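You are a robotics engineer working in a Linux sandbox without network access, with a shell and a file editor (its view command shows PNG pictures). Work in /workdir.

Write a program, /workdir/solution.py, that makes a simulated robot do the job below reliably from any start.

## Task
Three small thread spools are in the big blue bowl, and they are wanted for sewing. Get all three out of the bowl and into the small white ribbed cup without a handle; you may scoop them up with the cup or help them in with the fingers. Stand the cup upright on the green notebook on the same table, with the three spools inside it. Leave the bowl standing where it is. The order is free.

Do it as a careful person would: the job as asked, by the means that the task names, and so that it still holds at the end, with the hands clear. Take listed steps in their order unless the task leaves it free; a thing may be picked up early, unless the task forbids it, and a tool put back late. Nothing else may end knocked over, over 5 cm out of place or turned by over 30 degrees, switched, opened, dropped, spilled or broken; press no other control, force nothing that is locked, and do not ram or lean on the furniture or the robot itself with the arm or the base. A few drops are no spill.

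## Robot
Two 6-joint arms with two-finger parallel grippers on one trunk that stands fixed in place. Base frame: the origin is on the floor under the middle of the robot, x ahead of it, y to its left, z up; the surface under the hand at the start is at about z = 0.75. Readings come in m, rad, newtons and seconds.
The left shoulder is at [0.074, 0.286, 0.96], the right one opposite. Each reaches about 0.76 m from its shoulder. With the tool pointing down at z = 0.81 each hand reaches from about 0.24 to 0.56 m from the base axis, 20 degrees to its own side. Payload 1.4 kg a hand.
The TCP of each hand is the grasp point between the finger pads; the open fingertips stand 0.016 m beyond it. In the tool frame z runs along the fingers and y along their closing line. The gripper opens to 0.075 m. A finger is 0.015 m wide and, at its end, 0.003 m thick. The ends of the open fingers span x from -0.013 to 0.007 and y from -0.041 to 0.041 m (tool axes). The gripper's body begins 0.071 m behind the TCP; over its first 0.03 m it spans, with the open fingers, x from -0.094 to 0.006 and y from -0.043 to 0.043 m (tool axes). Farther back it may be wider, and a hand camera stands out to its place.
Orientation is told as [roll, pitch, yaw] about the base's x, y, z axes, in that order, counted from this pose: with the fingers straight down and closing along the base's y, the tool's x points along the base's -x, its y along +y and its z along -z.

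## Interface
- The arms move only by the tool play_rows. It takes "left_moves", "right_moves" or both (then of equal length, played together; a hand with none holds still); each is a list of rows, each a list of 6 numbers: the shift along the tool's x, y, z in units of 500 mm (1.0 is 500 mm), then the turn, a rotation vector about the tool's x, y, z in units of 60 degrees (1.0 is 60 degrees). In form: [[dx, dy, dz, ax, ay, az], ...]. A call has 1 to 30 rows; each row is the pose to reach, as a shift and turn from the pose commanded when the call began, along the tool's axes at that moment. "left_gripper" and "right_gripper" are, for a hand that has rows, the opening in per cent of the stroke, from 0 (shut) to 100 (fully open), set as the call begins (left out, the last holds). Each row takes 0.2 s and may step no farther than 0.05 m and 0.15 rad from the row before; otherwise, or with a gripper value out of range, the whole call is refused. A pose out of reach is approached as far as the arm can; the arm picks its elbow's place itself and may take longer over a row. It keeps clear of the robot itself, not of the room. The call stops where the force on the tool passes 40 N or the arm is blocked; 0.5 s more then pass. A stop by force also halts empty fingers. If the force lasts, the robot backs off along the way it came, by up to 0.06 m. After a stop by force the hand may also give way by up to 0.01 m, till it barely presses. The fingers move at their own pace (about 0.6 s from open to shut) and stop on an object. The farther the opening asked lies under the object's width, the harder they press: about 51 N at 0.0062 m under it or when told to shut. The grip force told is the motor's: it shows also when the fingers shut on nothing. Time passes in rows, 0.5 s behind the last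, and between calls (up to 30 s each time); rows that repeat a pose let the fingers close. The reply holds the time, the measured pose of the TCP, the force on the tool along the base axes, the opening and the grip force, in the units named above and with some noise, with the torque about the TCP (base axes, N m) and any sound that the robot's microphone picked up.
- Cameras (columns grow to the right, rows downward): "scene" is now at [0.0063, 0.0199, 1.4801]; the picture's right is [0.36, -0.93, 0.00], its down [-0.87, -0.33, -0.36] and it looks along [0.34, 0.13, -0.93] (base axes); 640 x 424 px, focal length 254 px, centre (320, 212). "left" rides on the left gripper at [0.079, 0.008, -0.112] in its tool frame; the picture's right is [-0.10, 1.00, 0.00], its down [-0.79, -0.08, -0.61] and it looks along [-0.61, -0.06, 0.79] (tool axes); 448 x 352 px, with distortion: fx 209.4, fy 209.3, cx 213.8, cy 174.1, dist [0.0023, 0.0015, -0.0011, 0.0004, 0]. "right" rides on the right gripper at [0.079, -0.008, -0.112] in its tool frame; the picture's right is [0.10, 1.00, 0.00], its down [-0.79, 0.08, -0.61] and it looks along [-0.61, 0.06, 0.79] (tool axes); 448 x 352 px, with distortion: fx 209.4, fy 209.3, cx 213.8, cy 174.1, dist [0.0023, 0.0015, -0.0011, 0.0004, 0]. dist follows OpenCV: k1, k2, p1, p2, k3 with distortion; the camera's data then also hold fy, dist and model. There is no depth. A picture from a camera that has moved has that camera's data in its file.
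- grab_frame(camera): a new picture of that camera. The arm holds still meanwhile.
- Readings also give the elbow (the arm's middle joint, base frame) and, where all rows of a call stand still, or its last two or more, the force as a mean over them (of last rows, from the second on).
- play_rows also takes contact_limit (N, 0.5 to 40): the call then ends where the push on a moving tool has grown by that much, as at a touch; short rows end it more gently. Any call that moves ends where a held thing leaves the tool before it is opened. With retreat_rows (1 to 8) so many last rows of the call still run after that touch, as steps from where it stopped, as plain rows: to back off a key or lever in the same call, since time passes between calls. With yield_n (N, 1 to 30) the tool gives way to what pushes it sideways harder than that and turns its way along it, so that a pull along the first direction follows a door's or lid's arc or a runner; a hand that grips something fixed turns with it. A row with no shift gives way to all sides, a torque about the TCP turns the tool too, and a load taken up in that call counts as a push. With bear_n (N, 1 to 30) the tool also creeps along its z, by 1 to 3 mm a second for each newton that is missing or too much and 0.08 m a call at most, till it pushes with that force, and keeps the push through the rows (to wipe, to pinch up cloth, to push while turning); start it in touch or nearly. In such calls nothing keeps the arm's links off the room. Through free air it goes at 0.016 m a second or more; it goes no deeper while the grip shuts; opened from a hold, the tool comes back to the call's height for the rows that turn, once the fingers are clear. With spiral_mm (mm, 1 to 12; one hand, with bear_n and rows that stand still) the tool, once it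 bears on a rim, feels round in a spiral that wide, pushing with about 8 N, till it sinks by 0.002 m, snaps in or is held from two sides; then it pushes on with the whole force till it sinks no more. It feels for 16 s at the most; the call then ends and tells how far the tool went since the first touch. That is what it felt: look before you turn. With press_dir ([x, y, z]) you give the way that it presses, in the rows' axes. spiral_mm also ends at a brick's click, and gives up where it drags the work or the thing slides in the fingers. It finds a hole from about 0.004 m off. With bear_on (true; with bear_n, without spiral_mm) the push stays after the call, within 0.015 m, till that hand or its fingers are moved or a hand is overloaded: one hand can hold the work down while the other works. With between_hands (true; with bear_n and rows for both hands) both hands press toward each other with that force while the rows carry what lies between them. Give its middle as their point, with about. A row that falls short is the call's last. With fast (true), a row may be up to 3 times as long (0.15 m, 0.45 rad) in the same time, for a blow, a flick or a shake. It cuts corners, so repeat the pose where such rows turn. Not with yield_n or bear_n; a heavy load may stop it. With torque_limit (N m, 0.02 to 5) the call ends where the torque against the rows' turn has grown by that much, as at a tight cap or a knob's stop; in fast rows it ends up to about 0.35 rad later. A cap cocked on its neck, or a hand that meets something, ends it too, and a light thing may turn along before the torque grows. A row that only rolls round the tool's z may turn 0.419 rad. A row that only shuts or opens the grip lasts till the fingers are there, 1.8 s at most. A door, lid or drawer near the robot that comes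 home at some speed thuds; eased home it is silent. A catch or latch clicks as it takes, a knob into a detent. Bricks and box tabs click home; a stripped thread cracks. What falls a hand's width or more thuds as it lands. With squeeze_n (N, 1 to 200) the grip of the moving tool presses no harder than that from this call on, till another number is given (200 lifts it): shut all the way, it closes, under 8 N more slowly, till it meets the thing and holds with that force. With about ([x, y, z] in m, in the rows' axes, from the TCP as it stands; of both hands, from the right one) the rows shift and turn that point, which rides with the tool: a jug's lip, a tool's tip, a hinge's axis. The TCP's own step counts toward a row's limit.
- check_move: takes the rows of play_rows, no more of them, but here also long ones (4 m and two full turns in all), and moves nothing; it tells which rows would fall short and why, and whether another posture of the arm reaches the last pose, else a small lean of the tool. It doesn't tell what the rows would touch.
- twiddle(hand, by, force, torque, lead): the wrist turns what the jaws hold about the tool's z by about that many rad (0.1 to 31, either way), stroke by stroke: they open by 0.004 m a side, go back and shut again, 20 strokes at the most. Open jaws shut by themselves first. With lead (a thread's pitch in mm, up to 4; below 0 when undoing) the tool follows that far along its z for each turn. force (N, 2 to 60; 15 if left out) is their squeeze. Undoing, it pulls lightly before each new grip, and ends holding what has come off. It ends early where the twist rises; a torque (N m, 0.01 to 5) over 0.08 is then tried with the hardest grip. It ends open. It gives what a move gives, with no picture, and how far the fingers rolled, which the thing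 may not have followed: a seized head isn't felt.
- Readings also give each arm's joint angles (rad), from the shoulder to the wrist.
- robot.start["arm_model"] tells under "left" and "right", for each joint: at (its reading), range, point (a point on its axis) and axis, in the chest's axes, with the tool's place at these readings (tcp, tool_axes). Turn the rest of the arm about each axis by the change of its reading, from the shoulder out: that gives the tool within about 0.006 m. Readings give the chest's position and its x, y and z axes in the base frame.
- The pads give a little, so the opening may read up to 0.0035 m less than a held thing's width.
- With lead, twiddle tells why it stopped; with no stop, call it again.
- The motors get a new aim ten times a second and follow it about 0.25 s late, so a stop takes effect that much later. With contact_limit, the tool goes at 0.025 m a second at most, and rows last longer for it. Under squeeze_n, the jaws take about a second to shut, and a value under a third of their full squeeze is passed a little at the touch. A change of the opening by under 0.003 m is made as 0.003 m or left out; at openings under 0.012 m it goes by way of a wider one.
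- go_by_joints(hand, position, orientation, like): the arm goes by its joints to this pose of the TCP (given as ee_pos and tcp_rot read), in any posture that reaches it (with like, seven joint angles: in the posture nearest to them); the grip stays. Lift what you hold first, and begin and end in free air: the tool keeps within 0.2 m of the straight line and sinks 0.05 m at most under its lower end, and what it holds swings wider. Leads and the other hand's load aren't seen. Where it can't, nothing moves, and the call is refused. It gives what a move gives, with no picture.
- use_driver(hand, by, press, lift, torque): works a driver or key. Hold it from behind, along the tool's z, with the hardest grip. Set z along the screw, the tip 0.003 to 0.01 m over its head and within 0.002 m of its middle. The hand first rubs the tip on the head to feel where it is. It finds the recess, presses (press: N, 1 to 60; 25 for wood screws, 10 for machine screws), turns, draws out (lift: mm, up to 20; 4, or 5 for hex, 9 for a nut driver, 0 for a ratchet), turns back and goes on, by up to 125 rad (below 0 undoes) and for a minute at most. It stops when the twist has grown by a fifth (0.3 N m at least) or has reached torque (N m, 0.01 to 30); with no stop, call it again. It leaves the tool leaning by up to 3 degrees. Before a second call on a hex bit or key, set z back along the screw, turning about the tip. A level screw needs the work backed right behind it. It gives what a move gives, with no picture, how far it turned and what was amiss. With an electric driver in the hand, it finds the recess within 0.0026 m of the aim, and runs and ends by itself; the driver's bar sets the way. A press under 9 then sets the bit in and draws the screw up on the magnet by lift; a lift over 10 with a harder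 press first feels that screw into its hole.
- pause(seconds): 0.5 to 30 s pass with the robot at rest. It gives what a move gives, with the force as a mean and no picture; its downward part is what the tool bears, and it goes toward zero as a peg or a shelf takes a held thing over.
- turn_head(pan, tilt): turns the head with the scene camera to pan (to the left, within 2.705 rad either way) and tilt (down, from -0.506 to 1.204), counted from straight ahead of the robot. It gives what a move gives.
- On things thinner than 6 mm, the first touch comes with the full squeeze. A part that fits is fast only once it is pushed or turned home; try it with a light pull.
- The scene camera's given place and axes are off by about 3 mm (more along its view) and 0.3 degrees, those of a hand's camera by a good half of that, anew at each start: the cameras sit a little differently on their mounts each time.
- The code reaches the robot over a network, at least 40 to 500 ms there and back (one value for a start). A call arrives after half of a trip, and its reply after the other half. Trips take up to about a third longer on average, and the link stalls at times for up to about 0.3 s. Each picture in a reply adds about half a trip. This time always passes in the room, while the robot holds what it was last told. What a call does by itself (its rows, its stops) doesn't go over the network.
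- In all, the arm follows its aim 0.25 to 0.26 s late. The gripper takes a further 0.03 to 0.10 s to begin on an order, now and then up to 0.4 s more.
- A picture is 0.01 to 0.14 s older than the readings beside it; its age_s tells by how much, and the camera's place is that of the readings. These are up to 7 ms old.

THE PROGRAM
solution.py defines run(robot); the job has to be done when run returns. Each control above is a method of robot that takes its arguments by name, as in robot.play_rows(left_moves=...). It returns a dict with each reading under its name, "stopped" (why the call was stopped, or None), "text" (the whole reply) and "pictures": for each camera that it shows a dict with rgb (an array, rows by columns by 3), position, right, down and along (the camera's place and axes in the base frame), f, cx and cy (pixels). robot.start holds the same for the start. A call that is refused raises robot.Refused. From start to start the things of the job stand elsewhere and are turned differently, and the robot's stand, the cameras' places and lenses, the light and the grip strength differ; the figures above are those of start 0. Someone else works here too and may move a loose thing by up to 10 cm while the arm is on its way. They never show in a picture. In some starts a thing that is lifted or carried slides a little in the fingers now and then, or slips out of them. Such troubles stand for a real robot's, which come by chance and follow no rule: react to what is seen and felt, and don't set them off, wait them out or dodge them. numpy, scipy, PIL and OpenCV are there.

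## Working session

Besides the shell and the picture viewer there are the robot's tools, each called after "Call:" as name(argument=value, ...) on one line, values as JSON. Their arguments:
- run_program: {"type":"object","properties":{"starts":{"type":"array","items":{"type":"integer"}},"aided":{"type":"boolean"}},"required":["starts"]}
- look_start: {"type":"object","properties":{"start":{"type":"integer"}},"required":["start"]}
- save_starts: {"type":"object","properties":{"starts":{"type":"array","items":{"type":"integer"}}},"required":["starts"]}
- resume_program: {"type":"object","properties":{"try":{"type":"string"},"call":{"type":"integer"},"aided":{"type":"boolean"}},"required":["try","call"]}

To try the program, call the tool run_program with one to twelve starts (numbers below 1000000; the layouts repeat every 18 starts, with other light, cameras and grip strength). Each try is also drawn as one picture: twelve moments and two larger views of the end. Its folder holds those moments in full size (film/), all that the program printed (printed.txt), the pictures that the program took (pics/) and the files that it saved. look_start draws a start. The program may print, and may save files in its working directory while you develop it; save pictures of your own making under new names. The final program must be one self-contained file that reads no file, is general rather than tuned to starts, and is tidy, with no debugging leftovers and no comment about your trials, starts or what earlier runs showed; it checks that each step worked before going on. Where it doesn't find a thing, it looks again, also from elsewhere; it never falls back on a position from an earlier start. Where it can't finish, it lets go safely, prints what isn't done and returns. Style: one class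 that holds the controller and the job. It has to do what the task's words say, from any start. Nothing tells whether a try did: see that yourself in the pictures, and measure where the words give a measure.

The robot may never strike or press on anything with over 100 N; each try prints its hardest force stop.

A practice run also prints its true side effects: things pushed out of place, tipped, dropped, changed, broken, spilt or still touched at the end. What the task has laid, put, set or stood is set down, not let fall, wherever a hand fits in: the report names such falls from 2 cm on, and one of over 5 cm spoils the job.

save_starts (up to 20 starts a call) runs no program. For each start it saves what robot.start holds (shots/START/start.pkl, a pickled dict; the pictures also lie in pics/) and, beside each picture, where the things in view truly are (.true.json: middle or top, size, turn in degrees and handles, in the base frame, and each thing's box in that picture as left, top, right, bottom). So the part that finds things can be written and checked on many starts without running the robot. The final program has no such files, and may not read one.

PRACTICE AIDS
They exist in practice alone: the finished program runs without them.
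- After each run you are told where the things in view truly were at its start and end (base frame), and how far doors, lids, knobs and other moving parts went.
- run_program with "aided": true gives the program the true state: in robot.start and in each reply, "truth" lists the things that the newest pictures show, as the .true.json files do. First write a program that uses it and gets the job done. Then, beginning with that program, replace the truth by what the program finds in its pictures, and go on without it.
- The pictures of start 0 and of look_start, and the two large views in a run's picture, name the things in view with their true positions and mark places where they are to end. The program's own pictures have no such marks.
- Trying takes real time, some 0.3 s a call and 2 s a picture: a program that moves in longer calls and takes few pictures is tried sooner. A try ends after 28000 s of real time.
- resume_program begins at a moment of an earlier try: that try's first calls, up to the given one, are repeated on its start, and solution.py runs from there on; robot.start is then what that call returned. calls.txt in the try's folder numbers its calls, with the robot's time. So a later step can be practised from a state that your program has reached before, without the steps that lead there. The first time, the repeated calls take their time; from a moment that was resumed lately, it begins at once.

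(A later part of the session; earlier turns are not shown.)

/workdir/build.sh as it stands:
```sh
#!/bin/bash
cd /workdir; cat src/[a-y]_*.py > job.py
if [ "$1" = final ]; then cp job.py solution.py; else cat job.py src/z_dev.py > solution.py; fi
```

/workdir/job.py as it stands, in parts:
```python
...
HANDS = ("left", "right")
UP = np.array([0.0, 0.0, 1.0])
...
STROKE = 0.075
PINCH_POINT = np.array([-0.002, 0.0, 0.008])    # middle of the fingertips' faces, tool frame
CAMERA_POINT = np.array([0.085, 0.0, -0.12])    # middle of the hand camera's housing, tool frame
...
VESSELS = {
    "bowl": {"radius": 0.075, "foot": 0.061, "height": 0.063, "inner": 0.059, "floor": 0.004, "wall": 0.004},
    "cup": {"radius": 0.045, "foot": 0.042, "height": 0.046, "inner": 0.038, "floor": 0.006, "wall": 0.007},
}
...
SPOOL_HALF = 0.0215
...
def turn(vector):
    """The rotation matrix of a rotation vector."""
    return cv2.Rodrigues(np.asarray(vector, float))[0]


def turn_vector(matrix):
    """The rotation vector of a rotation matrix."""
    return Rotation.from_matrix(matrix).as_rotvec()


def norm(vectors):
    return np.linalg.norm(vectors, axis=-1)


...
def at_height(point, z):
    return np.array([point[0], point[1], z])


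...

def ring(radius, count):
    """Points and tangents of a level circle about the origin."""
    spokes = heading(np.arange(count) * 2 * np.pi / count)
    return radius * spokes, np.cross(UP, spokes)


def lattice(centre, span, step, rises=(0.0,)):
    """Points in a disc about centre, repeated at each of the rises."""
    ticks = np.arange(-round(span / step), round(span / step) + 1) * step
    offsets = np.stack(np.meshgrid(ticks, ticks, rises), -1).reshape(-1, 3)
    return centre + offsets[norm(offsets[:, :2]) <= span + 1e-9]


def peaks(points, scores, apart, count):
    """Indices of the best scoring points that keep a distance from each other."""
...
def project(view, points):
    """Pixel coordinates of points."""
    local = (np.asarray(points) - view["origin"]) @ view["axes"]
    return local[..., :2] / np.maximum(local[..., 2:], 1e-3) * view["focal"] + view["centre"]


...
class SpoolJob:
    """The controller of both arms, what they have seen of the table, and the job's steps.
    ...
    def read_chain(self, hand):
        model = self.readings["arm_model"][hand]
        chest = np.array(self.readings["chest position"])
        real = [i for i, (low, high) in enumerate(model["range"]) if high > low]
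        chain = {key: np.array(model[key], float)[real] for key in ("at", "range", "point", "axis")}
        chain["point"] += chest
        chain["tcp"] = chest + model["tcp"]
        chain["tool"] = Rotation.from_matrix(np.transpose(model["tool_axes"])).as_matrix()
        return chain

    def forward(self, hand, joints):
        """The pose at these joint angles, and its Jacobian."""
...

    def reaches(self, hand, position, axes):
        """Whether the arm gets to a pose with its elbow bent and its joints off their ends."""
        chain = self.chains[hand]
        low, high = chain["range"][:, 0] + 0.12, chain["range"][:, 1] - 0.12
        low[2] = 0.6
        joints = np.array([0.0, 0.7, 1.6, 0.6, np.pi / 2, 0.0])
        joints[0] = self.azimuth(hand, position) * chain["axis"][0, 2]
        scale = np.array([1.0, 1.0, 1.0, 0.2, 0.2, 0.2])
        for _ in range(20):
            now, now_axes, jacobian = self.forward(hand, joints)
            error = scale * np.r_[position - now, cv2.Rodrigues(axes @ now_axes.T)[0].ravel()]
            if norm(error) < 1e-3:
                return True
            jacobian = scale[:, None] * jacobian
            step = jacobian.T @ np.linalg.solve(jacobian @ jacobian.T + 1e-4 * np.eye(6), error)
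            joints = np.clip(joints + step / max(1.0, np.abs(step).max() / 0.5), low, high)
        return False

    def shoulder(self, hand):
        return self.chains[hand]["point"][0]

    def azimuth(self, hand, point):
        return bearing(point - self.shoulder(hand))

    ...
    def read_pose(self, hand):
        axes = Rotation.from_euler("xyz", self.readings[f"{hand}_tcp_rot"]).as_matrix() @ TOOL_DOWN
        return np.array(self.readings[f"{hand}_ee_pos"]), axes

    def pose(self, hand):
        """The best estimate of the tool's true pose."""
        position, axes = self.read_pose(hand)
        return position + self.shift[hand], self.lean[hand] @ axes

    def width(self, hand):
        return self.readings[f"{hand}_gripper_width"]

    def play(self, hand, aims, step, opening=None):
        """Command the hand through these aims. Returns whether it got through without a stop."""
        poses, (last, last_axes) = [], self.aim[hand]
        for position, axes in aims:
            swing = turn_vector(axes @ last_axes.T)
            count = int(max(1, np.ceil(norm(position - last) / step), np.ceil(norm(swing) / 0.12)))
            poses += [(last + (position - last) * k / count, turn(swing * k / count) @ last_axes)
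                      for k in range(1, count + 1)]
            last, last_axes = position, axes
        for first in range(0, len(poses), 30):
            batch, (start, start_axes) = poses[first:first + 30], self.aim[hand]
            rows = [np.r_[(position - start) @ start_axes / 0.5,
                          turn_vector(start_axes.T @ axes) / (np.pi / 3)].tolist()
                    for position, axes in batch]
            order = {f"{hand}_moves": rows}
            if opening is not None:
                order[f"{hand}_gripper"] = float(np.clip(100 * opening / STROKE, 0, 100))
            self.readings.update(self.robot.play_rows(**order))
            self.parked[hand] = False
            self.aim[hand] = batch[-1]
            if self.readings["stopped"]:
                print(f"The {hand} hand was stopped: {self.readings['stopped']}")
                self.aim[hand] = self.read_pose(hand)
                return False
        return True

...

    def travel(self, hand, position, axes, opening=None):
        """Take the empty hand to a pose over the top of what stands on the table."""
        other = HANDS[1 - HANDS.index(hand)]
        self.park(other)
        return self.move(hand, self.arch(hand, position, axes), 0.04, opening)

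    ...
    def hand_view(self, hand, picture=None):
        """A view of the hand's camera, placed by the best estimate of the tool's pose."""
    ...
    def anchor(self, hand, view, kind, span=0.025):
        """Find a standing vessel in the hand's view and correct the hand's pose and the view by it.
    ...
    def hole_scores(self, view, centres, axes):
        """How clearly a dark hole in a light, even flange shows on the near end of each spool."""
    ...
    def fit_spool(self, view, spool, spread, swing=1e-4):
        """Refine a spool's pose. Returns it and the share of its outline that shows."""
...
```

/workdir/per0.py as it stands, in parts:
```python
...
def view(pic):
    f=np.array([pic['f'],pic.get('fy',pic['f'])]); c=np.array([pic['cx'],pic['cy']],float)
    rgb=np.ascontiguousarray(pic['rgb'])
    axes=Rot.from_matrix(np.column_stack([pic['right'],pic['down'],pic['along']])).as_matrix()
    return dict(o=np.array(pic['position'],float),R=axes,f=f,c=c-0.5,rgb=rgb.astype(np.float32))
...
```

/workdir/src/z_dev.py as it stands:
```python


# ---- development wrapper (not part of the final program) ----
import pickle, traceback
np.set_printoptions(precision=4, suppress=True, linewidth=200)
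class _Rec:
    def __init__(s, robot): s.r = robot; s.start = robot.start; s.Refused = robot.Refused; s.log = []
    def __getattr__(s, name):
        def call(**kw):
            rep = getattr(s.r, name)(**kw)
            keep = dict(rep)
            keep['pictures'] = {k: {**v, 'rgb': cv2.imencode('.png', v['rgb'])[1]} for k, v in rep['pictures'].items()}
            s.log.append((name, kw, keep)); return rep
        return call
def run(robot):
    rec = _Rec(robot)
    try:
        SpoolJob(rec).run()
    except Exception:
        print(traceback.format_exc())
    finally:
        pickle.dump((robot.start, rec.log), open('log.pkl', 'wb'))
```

```bash
cd /workdir && cat > jl.py <<'E'
import pickle,sys,numpy as np
from job import *
np.set_printoptions(precision=1,suppress=True,linewidth=220,sign=' ',floatmode='fixed')
def joints_log(run):
    start,log=pickle.load(open(f'runs/{run}/log.pkl','rb'))
    class R: pass
    r=R(); r.start=start; j=SpoolJob(r)
    def ik(h,p,A,q):
        q=q.copy()
        for _ in range(30):
            n,na,J=j.forward(h,q); e=np.r_[p-n,turn_vector(A@na.T)]
            q+=np.linalg.solve(J.T@J+1e-6*np.eye(6),J.T@e)
        return q
    aim=dict(j.aim); Q=lambda r,h:np.delete(np.array(r[h+'_joint angles']),2)
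    last={h:Q(start,h) for h in HANDS}; out=[]
    for i,(n,kw,r) in enumerate(log,1):
        if n!='play_rows': continue
        h='left' if 'left_moves' in kw else 'right'
        p,A=aim[h]; rows=[np.array(x) for x in kw[h+'_moves']]
        ps=[(p+A@x[:3]*.5,A@turn(x[3:]*np.pi/3)) for x in rows]; aim[h]=ps[-1]
        j.readings.update(r); q=Q(r,h); rp,rA=j.read_pose(h)
        qr=ik(h,rp,rA,q); qc=ik(h,*ps[-1],q); qb=ik(h,*(ps[-2] if len(ps)>1 else (p,A)),q)
        out.append(dict(i=i,h=h,q=q,qr=qr,qc=qc,dq=q-last[h],dlast=qc-qb,F=np.array(r[h+'_ft_force']),fk=j.forward(h,q)[0]-rp,lag=aim[h][0]-rp)); last[h]=q
        if r['stopped']: aim[h]=(rp,rA)
    return out
if __name__=='__main__':
    for o in joints_log(sys.argv[1])[:60]:
        f=lambda v:' '.join(f'{x*1000:5.0f}' for x in v)
        print(f"{o['i']:3d}{o['h'][0]} err {f(o['qc']-o['qr'])} | moved {f(o['dq'])} | lastrow {f(o['dlast'])} | lag {f(o['lag'])} fk {f(o['fk'])}")
E
python jl.py 004_start1
```

```text
  1l err     1    16   -24    11    -2     2 | moved -1522  -180   224   -40    11  -571 | lastrow  -103    84   -95    11     1   -24 | lag     3     2     1 fk    -0    -0    -0
  2r err     1     9    -5     2     0     2 | moved -1143    40   -63    16     7  -196 | lastrow  -105    68   -78    10     1     1 | lag     1    -1    -1 fk     1     0    -0
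  5r err     4     3    15    -6    -3    -7 | moved   911   625  -440  -632     3     9 | lastrow    -0    17   128  -145     0    -0 | lag    -3     2    -6 fk    -0     1    -0
  7r err     3    17    -3     4     5     5 | moved    80   103   -73   -14    30    59 | lastrow    -0     9    27   -36     0    -0 | lag    -2     1    -8 fk    -1    -0    -1
  9r err     4    19    -4     1     2     6 | moved    -2    38    57   -93     0     0 | lastrow    -0    16    16   -31    -1     0 | lag    -2     2    -9 fk    -0    -0     0
 10r err     5    18    -5    -1     3     7 | moved     2     4     0     0     0     0 | lastrow     2     2    -1    -1     1     2 | lag    -1     2    -8 fk     0     0    -0
 12r err     5    11    17   -22     2     9 | moved     0    40    39   -85     0     0 | lastrow     0    12    18   -34     0     0 | lag    -2     2    -9 fk     0    -0    -0
 13r err     5     9    17   -20     3     9 | moved     0     0    14   -12     0     0 | lastrow     0    -3    13   -10     0     0 | lag    -3     3    -8 fk    -0    -0    -1
 14r err     5     9    15   -14     0     8 | moved     0     0     0    -2     2     0 | lastrow     0     0     0     0     0     0 | lag    -3     3    -8 fk    -1    -0    -1
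 15r err     4   -17    -5    24    -0     8 | moved     2    -4    -2    10     1     0 | lastrow    -0   -14   -11    25     0    -0 | lag    -1     2     9 fk     0     0     0
 16r err     4   -34   -10   -11     2     9 | moved     0     0   -31    89    -3     0 | lastrow    -0    -8   -21    28    -0    -0 | lag    11     3    21 fk    -0     1    -0
 18r err     2     2   -12   -14    10    -4 | moved   672  -441   694  -302   -16    37 | lastrow    21    20   -33    12    -1    -1 | lag     6     4     3 fk     0     0    -1
 20r err     1    22     3   -35    -6    -4 | moved     0    89    -8   -94    14    -2 | lastrow    -1    29    -1   -28    -0    -0 | lag     1     3    -8 fk    -1    -0    -1
 21r err    -1    36    28   -71   -17    -0 | moved     7     1     1    -7    14     0 | lastrow     3     8    15   -23     1     2 | lag    -2     1   -18 fk     0     0     0
 22r err     0    55    37   -84   -17     2 | moved     1    -7    23   -31     0     0 | lastrow     3    14    28   -41     1     2 | lag    -6    -1   -27 fk    -0     0    -0
 23r err     0    33     7   -20    -8     3 | moved     0    23    30   -63    -9     0 | lastrow     0     0     0     0     0     0 | lag    -5    -2   -14 fk    -1    -0    -1
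 24r err     1   -11    -8     3    -2     0 | moved    -1  -115   -53   181     2    -2 | lastrow    -0   -28   -19    43     2    -1 | lag     2     3     7 fk    -0     0    -0
 25r err     2    18   -15     5    -2    -4 | moved  -257   248  -715   517   -52   -90 | lastrow   -55   109  -221   126    -9   -16 | lag     1     2    -4 fk    -0     0    -0
 27r err     1    15     9   -10    -3    -4 | moved    30   127    -9  -351     2     0 | lastrow    -0     9    16   -25    -0    -0 | lag    -2    -0   -10 fk    -0     0    -0
 29r err     4    17     3    -5     7    -4 | moved     1    46    87  -139     8    -9 | lastrow     1    14    17   -32     5    -2 | lag    -2    -0   -10 fk     0     0    -0
 31r err     4    12    10   -11    10    -7 | moved     0    47    19   -67     0     0 | lastrow     0    15     7   -23     1    -0 | lag    -3    -1    -9 fk     0    -0     0
 32r err     2    12     9   -10     4    -6 | moved     2     1     0     0     6     0 | lastrow     0     0     0     0     0     0 | lag    -3    -1    -9 fk     0    -0     0
 33r err     2   -22    -7     8    -0     1 | moved    -2   -85  -115   224     1     0 | lastrow    -0   -17   -38    53    -1     1 | lag     2     2    14 fk    -0    -0    -1
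 34r err     1     7     9   -15    -8   -12 | moved    98  -480   814  -355   -66   -91 | lastrow     0    35    31   -66     0     0 | lag    -1     1    -4 fk    -0    -0    -0
 36r err     3    14    -2    -4    -4     2 | moved    14     9    41   -47     0     4 | lastrow     8     7    16   -19     2     9 | lag    -1     2    -5 fk     0    -0    -0
 37r err     3    16    -5    -5    -2     2 | moved     2     1     0    -1     0     1 | lastrow     2     3    -3    -1     1     2 | lag    -0     2    -5 fk     0     0     0
 39r err     1    15     1   -12    -3    -1 | moved     2    58    13   -69     0     4 | lastrow     0    29     8   -36     0     0 | lag    -1     1    -6 fk     0    -0    -0
 40r err     1    13     4   -12    -4    -2 | moved    -2     2     3    -5     0    -2 | lastrow    -2    -1     7    -6    -1    -2 | lag    -1     0    -5 fk     0    -0    -0
 42r err    -2    18     6   -15    -7    -2 | moved     0    64    25   -99    -2     2 | lastrow    -1    24     8   -35    -1     0 | lag    -2    -1    -8 fk     0    -0     0
 43r err    -1    21    10   -17    -7    -3 | moved    -2     0     3    -9     0     0 | lastrow    -1     3     8   -11    -1    -1 | lag    -4    -2   -10 fk     1     0     1
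 44r err     1    23    13   -16    -6    -2 | moved     0     0     7   -12     0     0 | lastrow     1     1    10   -11     1     1 | lag    -6    -2   -12 fk     0     0    -0
 45r err     1    25    13    -8    -5    -1 | moved     2    -1    12   -21     0     0 | lastrow     2     0    11   -12     1     1 | lag    -7    -4   -14 fk    -0     0    -1
 46r err    -0    16    13    -9    -8     1 | moved     0     8     2     0     2    -4 | lastrow     0     0     0     0     0     0 | lag    -6    -2    -9 fk     0    -0    -0
 47r err    -1   -11   -15    14     0    -0 | moved     2  -125   -47   187     0     2 | lastrow     0   -27   -19    42     2    -0 | lag     3     2     8 fk    -0     0    -1
 48r err    -1    14   -11     5    -1     2 | moved     8   221  -618   951    59    89 | lastrow    -1    63  -109   140     3    15 | lag     1     1    -3 fk     0    -0     0
 50r err    -4    14   -13    -3    -4    -0 | moved  -148    93  -222  -171   -15     4 | lastrow   -33    35   -65   -46    -5     7 | lag     4     0    -3 fk     0     0    -0
 52r err     4    10     0    -3     7     7 | moved    54   204  -216   125   307   782 | lastrow     0     3    20   -23    -0    -0 | lag    -1     1    -5 fk     0     0    -0
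 54r err     6     4    15   -12     9     2 | moved     7    40    63   -83     7    12 | lastrow     3    14    20   -29     3     3 | lag    -2     1    -5 fk    -0    -0    -0
 55r err     5     1     6    -5     8     3 | moved     4    -2    19   -13     2     0 | lastrow     1    -7    14    -7     0     1 | lag    -1     1    -2 fk    -0     0    -0
 56r err     4     2    -8     5     7     2 | moved     0     0    -2     6     0     0 | lastrow    -1     2   -18    16    -0    -1 | lag     0     2     2 fk    -0     0    -0
 57r err     5     7    -7     7     7     1 | moved    -2     2   -29    19     0     0 | lastrow    -1     6   -25    19    -0    -1 | lag    -1     1    -2 fk    -0    -0    -0
 59r err     4    14     4    -6     3     2 | moved     0    19    54   -80     0     0 | lastrow    -1    10    19   -30    -2    -0 | lag    -2     0    -8 fk    -0     0     0
 60r err     2    12    12   -13     3     1 | moved     2     6    10   -14     0     0 | lastrow     1     3    19   -22     0     1 | lag    -3    -1    -9 fk    -0    -0    -1
 61r err     2    10    15   -15     2     1 | moved     0     0     4    -2     0     0 | lastrow     0     0     0     0     0     0 | lag    -3    -1    -8 fk    -1    -0    -1
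 62r err     3   -13   -18    13     2     2 | moved    -4   -48  -185   249    -2     0 | lastrow    -0    -4   -61    63    -0    -0 | lag     2     3    11 fk     0    -0     0
 63r err     1     7     7    -5    -7    -4 | moved    75  -553   956  -560  -306  -796 | lastrow    -0    28    38   -66     0     0 | lag    -2    -0    -5 fk     0    -0    -0
 65r err     5    12     2    -3     1     6 | moved    16    18    26   -35     4     5 | lastrow     9    11    10   -16     5     7 | lag    -2     1    -5 fk     0     0    -0
 67r err     3    10     3    -4     4     6 | moved     5    43    21   -52     0     2 | lastrow     2    22     9   -25     2     1 | lag    -2    -0    -4 fk     0     0     0
 68r err     1     9     2    -2     3     3 | moved    -2     0     0     0     0     0 | lastrow    -3    -2    -0     2    -1    -3 | lag    -1    -1    -4 fk     1    -0     0
 70r err    -2     9    10   -12     1     0 | moved     0    67    30   -98     0     0 | lastrow    -1    23    11   -36    -1    -1 | lag    -1    -2    -5 fk     0    -0    -0
 71r err    -4    10    14   -15    -1    -2 | moved    -1     0     2    -3     0     0 | lastrow    -3     0     7    -7    -1    -2 | lag    -2    -3    -7 fk    -0    -0    -0
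 72r err    -3    10    19   -20    -0    -2 | moved    -2    -2     1    -2     0     0 | lastrow    -1    -0     6    -6    -0    -1 | lag    -3    -4    -8 fk     1     0     0
 73r err    -3    10    15   -10    -3    -2 | moved     0     0     6    -9     2     0 | lastrow     0     0     0     0     0     0 | lag    -3    -4    -7 fk    -0    -0     0
 74r err    -1   -13    -5     1     2     1 | moved     2   -94   -79   192     0     0 | lastrow     1   -20   -24    42     1     0 | lag     3     1     7 fk     0    -0    -1
 75r err    -3    11    -8     2    -2    -2 | moved     1   249  -532   601    -4    -2 | lastrow    -0    80  -142   142    -1    -1 | lag     1    -0    -2 fk    -0    -0    -0
 77r err    -6    11    -9    -4    -3    -4 | moved  -153    54  -157  -229    -9     0 | lastrow   -34    25   -46   -61    -4     5 | lag     4    -1    -2 fk    -0     0    -0
 79r err    -2    14     4    -5     9     4 | moved   -30   152   -81  -190   224   367 | lastrow     0     6    18   -24     0     0 | lag    -0    -3    -8 fk    -0     0    -0
 81r err    -1    16    -1     3     9    -4 | moved    -9    32   103  -135     5    -5 | lastrow    -2    10    22   -31     1    -3 | lag    -2    -3    -8 fk     0     0    -1
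 83r err    -1    16    -0    -0     9    -3 | moved     0    36    37   -75     0     0 | lastrow     0    14    10   -25     0     0 | lag    -2    -3    -8 fk     0     0    -0
 84r err    -2    14     2    -2     4    -2 | moved     0     2     0     2     5    -2 | lastrow     0     0     0     0     0     0 | lag    -2    -3    -8 fk    -0    -1    -1
```

```bash
cd /workdir && python - <<'E'
p='src/b_motion.py'; s=open(p).read()
a=s.index("    def reaches("); b=s.index("    def shoulder(")
s=s[:a]+'''    def solve(self, hand, pose, joints, margin=0.02):
        """The joint angles near these that come closest to a pose, and whether they reach it."""
        low, high = (self.chains[hand]["range"] + [margin, -margin]).T
        low[2] = 0.35 + 2 * margin
        scale = np.array([1.0, 1.0, 1.0, 0.2, 0.2, 0.2])
        for _ in range(20):
            position, axes, jacobian = self.forward(hand, joints)
            error = scale * np.r_[pose[0] - position, cv2.Rodrigues(pose[1] @ axes.T)[0].ravel()]
            if norm(error) < 5e-5:
                break
            jacobian = scale[:, None] * jacobian
            step = jacobian.T @ np.linalg.solve(jacobian @ jacobian.T + 1e-4 * np.eye(6), error)
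            joints = np.clip(joints + step / max(1.0, np.abs(step).max() / 0.5), low, high)
        return joints, norm(error) < 1e-3

    def reaches(self, hand, position, axes):
        """Whether the arm gets to a pose with its elbow bent and its joints off their ends."""
        swing = self.azimuth(hand, position) * self.chains[hand]["axis"][0, 2]
        return self.solve(hand, (position, axes), np.array([swing, 0.7, 1.6, 0.6, np.pi / 2, 0.0]), 0.12)[1]

'''+s[b:]
a=s.index("    def play("); b=s.index("    def travel(")
s=s[:a]+'''    def play(self, hand, aims, opening=None):
        """Command the hand through these poses. Returns whether it got through without a stop."""
        aims = subdivide(self.aim[hand], aims, 0.049, 0.145)
        for first in range(0, len(aims), 30):
            batch, (start, start_axes) = aims[first:first + 30], self.aim[hand]
            rows = [np.r_[(position - start) @ start_axes / 0.5,
                          turn_vector(start_axes.T @ axes) / (np.pi / 3)].tolist()
                    for position, axes in batch]
            order = {f"{hand}_moves": rows}
            if opening is not None:
                order[f"{hand}_gripper"] = float(np.clip(100 * opening / STROKE, 0, 100))
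            self.readings.update(self.robot.play_rows(**order))
            self.parked[hand] = False
            self.aim[hand] = batch[-1]
            if self.readings["stopped"]:
                print(f"The {hand} hand was stopped: {self.readings['stopped']}")
                self.aim[hand] = self.read_pose(hand)
                return False
        return True

    def move(self, hand, poses, step=0.03, opening=None):
        """Go through these true poses in rows of a step's length.

        Each joint is told to go as much farther as its friction holds it back. That lead is
        bounded, which also bounds the push on whatever the hand meets.
        """
        measured = np.array(self.readings[f"{hand}_joint angles"])[self.chains[hand]["real"]]
        joints = self.solve(hand, self.read_pose(hand), measured)[0]
        lead, aims = self.solve(hand, self.aim[hand], joints)[0] - joints, []
        for position, axes in subdivide(self.pose(hand), poses, step, 4 * max(step, 0.015)):
            goal = self.solve(hand, (position - self.shift[hand], self.lean[hand].T @ axes), joints)[0]
            way = np.sign(goal - joints) * (np.abs(goal - joints) > 0.0012)
            lead = np.where(way != 0, way * np.clip(way * lead, FRICTION, 2.5 * FRICTION),
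                            np.clip(lead, -FRICTION, FRICTION))
            joints = np.where(way != 0, goal, joints)
            aims.append(self.forward(hand, joints + lead)[:2])
        return self.play(hand, aims, opening)

    def settle(self, hand, position, axes, within=0.001, tries=3):
        """Go slowly to a pose close by and work off the error. Returns what is left of the way."""
        for _ in range(tries):
            arrived = self.move(hand, [(position, axes)], 0.012)
            error = position - self.pose(hand)[0]
            if not arrived or (norm(error[:2]) < within and abs(error[2]) < 1.5 * within):
                break
        return error

    def rise(self, hand, height, step=0.018):
        position, axes = self.pose(hand)
        return self.move(hand, [(position + height * UP, axes)], step)

    def grip(self, hand, opening):
        """Set the jaws' opening and return the width that they come to."""
        self.move(hand, [self.pose(hand)] * 3, opening=opening)
        return self.width(hand)

'''+s[b:]
s=s.replace('''        chain["point"] += chest
''','''        chain["real"] = real
        chain["point"] += chest
''')
open(p,'w').write(s)

p='src/a_head.py'; s=open(p).read()
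s=s.replace('''PINCH_POINT =''','''FRICTION = np.array([2.5, 10.0, 8.0, 8.0, 4.0, 4.0]) / 1000    # how far each joint trails its command
PINCH_POINT =''')
s=s.replace('''def ring(radius''','''def subdivide(start, poses, step, angle):
    """The poses, with more between them so that none is over a step or an angle from the one before."""
    path = [start]
    for position, axes in poses:
        last, last_axes = path[-1]
        swing = turn_vector(axes @ last_axes.T)
        count = int(max(1, np.ceil(norm(position - last) / step), np.ceil(norm(swing) / angle)))
        path += [(last + (position - last) * k / count, turn(swing * k / count) @ last_axes)
                 for k in range(1, count + 1)]
    return path[1:]


def ring(radius''')
open(p,'w').write(s)
E
cat > replay.py <<'E'
"""Re-create hand views from logged runs (anchored by truth rim), for testing the vision offline."""
import pickle,sys,numpy as np,cv2,glob
import job
from job import *
np.set_printoptions(precision=4,suppress=True,linewidth=220)
def dec(p): return {**p,'rgb':cv2.imdecode(p['rgb'],1)}
class R: pass
def views(run):
    start,log=pickle.load(open(f'runs/{run}/log.pkl','rb'))
    r=R(); r.start=start; j=SpoolJob(r)
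    for h in HANDS: j.hand_view(h,start['pictures'][h])
    for i,(n,kw,rep) in enumerate(log,1):
        j.readings.update(rep)
        if n=='grab_frame' and kw['camera']!='scene':
            h=kw['camera']; tr=rep.get('truth',[])
            for t in tr:
                k={'washing bowl':'bowl','sorting dish':'cup'}.get(t['name'])
                if k: j.rims[k]=np.array(t['centre'])+VESSELS[k]['height']/2*UP
            yield i,j,h,dec(rep['pictures'][h]),tr
def draw(view,pts,im,col,z=1):
    for u in project(view,pts).reshape(-1,2):
        cv2.circle(im,tuple(np.round((u+.5)*z*16-8).astype(int).tolist()),12,col,-1,cv2.LINE_AA,4)
def canvas(view,z=1):
    return cv2.resize(np.clip(view['rgb'][...,::-1],0,255).astype(np.uint8),None,fx=z,fy=z,interpolation=cv2.INTER_CUBIC)
E
./build.sh; cat > /tmp/t.py <<'E'
import sys; sys.path.insert(0,'/workdir')
from replay import *
for i,j,h,pic,tr in views(sys.argv[1]):
    v=j.hand_view(h,pic)
    cands=[k for k in j.rims if j.rims[k] is not None]
    k=min(cands,key=lambda k:norm((j.rims[k]-j.pose(h)[0])[:2])-VESSELS[k]['radius'])
    s0=j.shift[h].copy(); r0=j.rims[k].copy(); ok=j.anchor(h,v,k)
    print(i,h,k,ok,'shift',(1000*j.shift[h]).round(1),'lean',np.degrees(turn_vector(j.lean[h])).round(1),'moved',(j.rims[k]-r0).round(3), 'mount',(1000*np.median(j.mounts[h],axis=0)).round(1))
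    if not ok: continue
    vessel, rim = VESSELS[k], j.rims[k]
    middle = at_height(rim, rim[2] - vessel["height"] + vessel["floor"] + SPOOL_HALF)
    centres = lattice(middle, vessel["inner"] - 0.008, 0.001); sc=j.hole_scores(v,centres,UP)
    S=np.array([t['centre'] for t in tr if t['name']=='thread spool']+[[9,9,9]])
    for n in peaks(centres,sc,.022,3):
        sp,sh=j.fit_spool(v,(centres[n],UP),[.001,.001,1e-4]); d=sp[0]-S[np.argmin(norm(S-sp[0]))]
        if sc[n]>.02: print('      ',round(sc[n],2),round(sh,2),(1000*d).round(1) if norm(d)<.008 else 'FALSE')
E
python /tmp/t.py 004_start1
```

```text
6 right cup True shift [-2.5 -0.3  3.1] lean [ 0.2 -2.5  0. ] moved [0. 0. 0.] mount [ 2.1 -0.4 -2.1]
       0.09 0.44 FALSE
8 right cup True shift [-4.9  0.1  3.6] lean [ 0.1 -2.8  0. ] moved [0. 0. 0.] mount [ 2.1 -0.4 -2.1]
       0.1 0.26 FALSE
11 right cup True shift [-4.1  0.2  2.9] lean [-0.1 -2.2  0. ] moved [0. 0. 0.] mount [ 2.1 -0.4 -2.1]
       0.03 0.22 FALSE
17 right cup True shift [-5.2  0.7  1.4] lean [-0.6 -5.2  0. ] moved [0. 0. 0.] mount [ 2.1 -0.4 -2.1]
       0.03 0.39 FALSE
19 right cup True shift [-5.8  0.2  0.9] lean [-0.3 -3.7  0. ] moved [0. 0. 0.] mount [ 2.1 -0.4 -2.1]
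       0.05 0.41 FALSE
       0.03 0.25 FALSE
26 right bowl True shift [-1.8  1.7  3.2] lean [ 0.  -1.8  0. ] moved [0. 0. 0.] mount [ 1.6 -0.2 -1.7]
       0.54 0.62 [-1.3  1.1 -0. ]
       0.51 0.82 [ 0.4 -1.4 -0. ]
       0.37 0.78 [ 1.9  1.2 -0. ]
28 right bowl True shift [-4.3  2.8  4.3] lean [ 0.8 -0.9 -0. ] moved [0. 0. 0.] mount [ 1.5 -0.2 -1.7]
       0.6 0.54 [-2.   1.3 -0. ]
       0.46 0.57 [ 1.4  1.1 -0. ]
       0.13 0.16 FALSE
30 right bowl True shift [-4.5  3.   4.1] lean [ 0.9 -0.7 -0. ] moved [0. 0. 0.] mount [ 1.3 -0.1 -1.7]
       0.47 0.24 [ 0.1 -0.2 -0. ]
       0.43 0.46 [-1.7  1.7 -0. ]
       0.37 0.52 [ 2.3  1.4 -0. ]
35 right cup True shift [-3.9  2.3  4.3] lean [ 0.9 -1.4 -0. ] moved [0. 0. 0.] mount [ 1.3 -0.1 -1.7]
       0.09 0.26 FALSE
38 right cup True shift [-4.3  1.6  4.5] lean [ 0.9 -1.4 -0. ] moved [0. 0. 0.] mount [ 1.3 -0.1 -1.7]
       0.11 0.3 FALSE
       0.11 0.46 FALSE
       0.03 0.29 FALSE
41 right cup True shift [-4.   2.2  4.2] lean [ 0.5 -1.2 -0. ] moved [0. 0. 0.] mount [ 1.3 -0.1 -1.7]
       0.12 0.29 FALSE
       0.08 0.3 FALSE
       0.04 0.29 FALSE
49 right cup True shift [-1.4  2.3  0.3] lean [-0.4 -2.8  0. ] moved [0. 0. 0.] mount [ 1.3  0.  -1.6]
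       0.49 0.66 [ 0.3  1.7 -1.5]
       0.12 0.28 FALSE
       0.07 0.28 FALSE
51 right bowl True shift [-2.1  2.5  2.8] lean [ 0.  -1.7  0. ] moved [0. 0. 0.] mount [ 1.3  0.  -1.6]
       0.48 0.76 [ 0.3 -1.3  0. ]
       0.37 0.81 [ 1.8  1.1 -0. ]
       0.04 0.36 FALSE
53 right bowl True shift [1.6 1.2 3.3] lean [ 0.8 -2.3 -0. ] moved [0. 0. 0.] mount [ 1.3 -0.1 -1.6]
       0.29 0.66 [ 0.8 -1.5  0. ]
       0.1 0.68 [ 1.9  0.9 -0. ]
       0.08 0.28 FALSE
58 right bowl True shift [0.6 1.7 2.7] lean [ 0.5 -2.3  0. ] moved [0. 0. 0.] mount [ 1.3 -0.1 -1.7]
       0.22 0.6 [ 0.6 -1.  -0. ]
       0.1 0.7 [ 1.8  1.3 -0. ]
       0.04 0.22 FALSE
64 right cup True shift [-2.4  0.1  2.3] lean [ 1.  -2.8 -0. ] moved [0. 0. 0.] mount [ 1.3 -0.1 -1.7]
       0.13 0.48 FALSE
       0.11 0.4 FALSE
       0.03 0.41 FALSE
66 right cup True shift [-2.7 -0.4  1.5] lean [ 1.4 -3.1 -0. ] moved [0. 0. 0.] mount [ 1.3 -0.1 -1.7]
       0.03 0.44 FALSE
       0.03 0.48 FALSE
69 right cup True shift [-2.5  0.1  1.5] lean [ 1.4 -3.2 -0. ] moved [0. 0. 0.] mount [ 1.3 -0.1 -1.7]
       0.13 0.25 [ 3.7  5.2 -1.5]
       0.12 0.45 FALSE
       0.03 0.45 FALSE
76 right cup True shift [-2.2  1.8 -0.4] lean [ 0.1 -3.2  0. ] moved [0. 0. 0.] mount [ 1.3 -0.1 -1.7]
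       0.63 0.74 [ 0.7 -0.2 -1.5]
       0.49 0.59 [-0.2  1.5 -1.5]
       0.1 0.31 FALSE
78 right bowl True shift [-1.8  2.1  2.8] lean [ 0.1 -1.9  0. ] moved [0. 0. 0.] mount [ 1.3 -0.1 -1.7]
       0.32 0.79 [ 1.9  1.1 -0. ]
       0.04 0.3 FALSE
       0.03 0.19 FALSE
80 right bowl True shift [-1.1  6.3  4.5] lean [ 0.7 -1.8  0. ] moved [0. 0. 0.] mount [ 1.3 -0.1 -1.7]
       0.31 0.7 [1.  0.9 0. ]
       0.07 0.2 FALSE
       0.06 0.08 FALSE
82 right bowl True shift [-0.9  6.1  4.4] lean [ 0.7 -1.7  0. ] moved [0. 0. 0.] mount [ 1.3 -0.  -1.7]
       0.28 0.61 [ 2.   1.3 -0. ]
       0.07 0.16 FALSE
       0.06 0.29 FALSE
87 right cup True shift [-3.8  1.4  3.7] lean [ 1.  -1.7  0. ] moved [0. 0. 0.] mount [ 1.3 -0.  -1.7]
       0.56 0.59 [ 1.1  0.2 -1.5]
       0.16 0.41 [ 0.1  0.7 -1.5]
       0.04 0.4 FALSE
92 right cup True shift [-4.5  1.1  3.1] lean [ 0.7 -1.8  0. ] moved [0. 0. 0.] mount [ 1.3 -0.  -1.7]
       0.54 0.62 [ 1.1  0.3 -1.5]
       0.37 0.32 [ 1.7  1.4 -1.5]
       0.02 0.38 FALSE
97 right cup True shift [-4.7  1.7  2.9] lean [ 0.5 -1.7  0. ] moved [0. 0. 0.] mount [ 1.3 -0.  -1.7]
       0.46 0.39 [ 1.3  1.6 -1.5]
       0.07 0.32 FALSE
       0.04 0.44 FALSE
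102 right cup True shift [-2.1  3.5  0. ] lean [-0.1 -2.8  0. ] moved [0. 0. 0.] mount [ 1.3 -0.  -1.7]
       0.56 0.74 [ 0.4  0.1 -1.5]
       0.51 0.45 [ 0.5  1.6 -1.5]
       0.47 0.65 [-0.5  0.1 -1.5]
105 left cup True shift [ 0.9  9.6 -5.1] lean [2.6 0.8 0. ] moved [0. 0. 0.] mount [ 3.  -0.2 -1.2]
       0.31 0.4 [-1.  -0.1 -1.5]
       0.28 0.52 [-0.  -0.1 -1.5]
       0.19 0.44 [-0.1  0.  -1.5]
107 left cup True shift [ 1.9 11.  -6.8] lean [ 3.5  1.1 -0. ] moved [0. 0. 0.] mount [ 3.  -0.2 -1.2]
       0.5 0.4 [ 0.4  1.8 -1.5]
       0.41 0.39 [-0.4 -0.3 -1.5]
       0.4 0.55 [-0.2  0.5 -1.5]
111 left cup True shift [ 2.7 11.1 -7.3] lean [ 3.8  1.8 -0. ] moved [0. 0. 0.] mount [ 3.  -0.2 -1.2]
       0.49 0.38 [ 1.6  1.8 -1.5]
       0.46 0.38 [ 1.   0.9 -1.5]
       0.36 0.48 [ 0.2  0.9 -1.5]
118 left cup True shift [ 1.9 12.5 -7. ] lean [ 2.3  1.7 -0. ] moved [0. 0. 0.] mount [ 3.  -0.2 -1.2]
       0.38 0.26 [ 1.5  0.8 -1.5]
       0.38 0.32 [ 0.9  2.9 -1.5]
       0.29 0.31 [ 0.1  3.  -2.5]
120 left cup True shift [ 1.9 12.5 -7.6] lean [ 4.   4.2 -0.1] moved [0.004 0.015 0.   ] mount [ 3.  -0.2 -1.2]
       0.49 0.51 FALSE
       0.22 0.36 FALSE
       0.11 0.19 FALSE
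```

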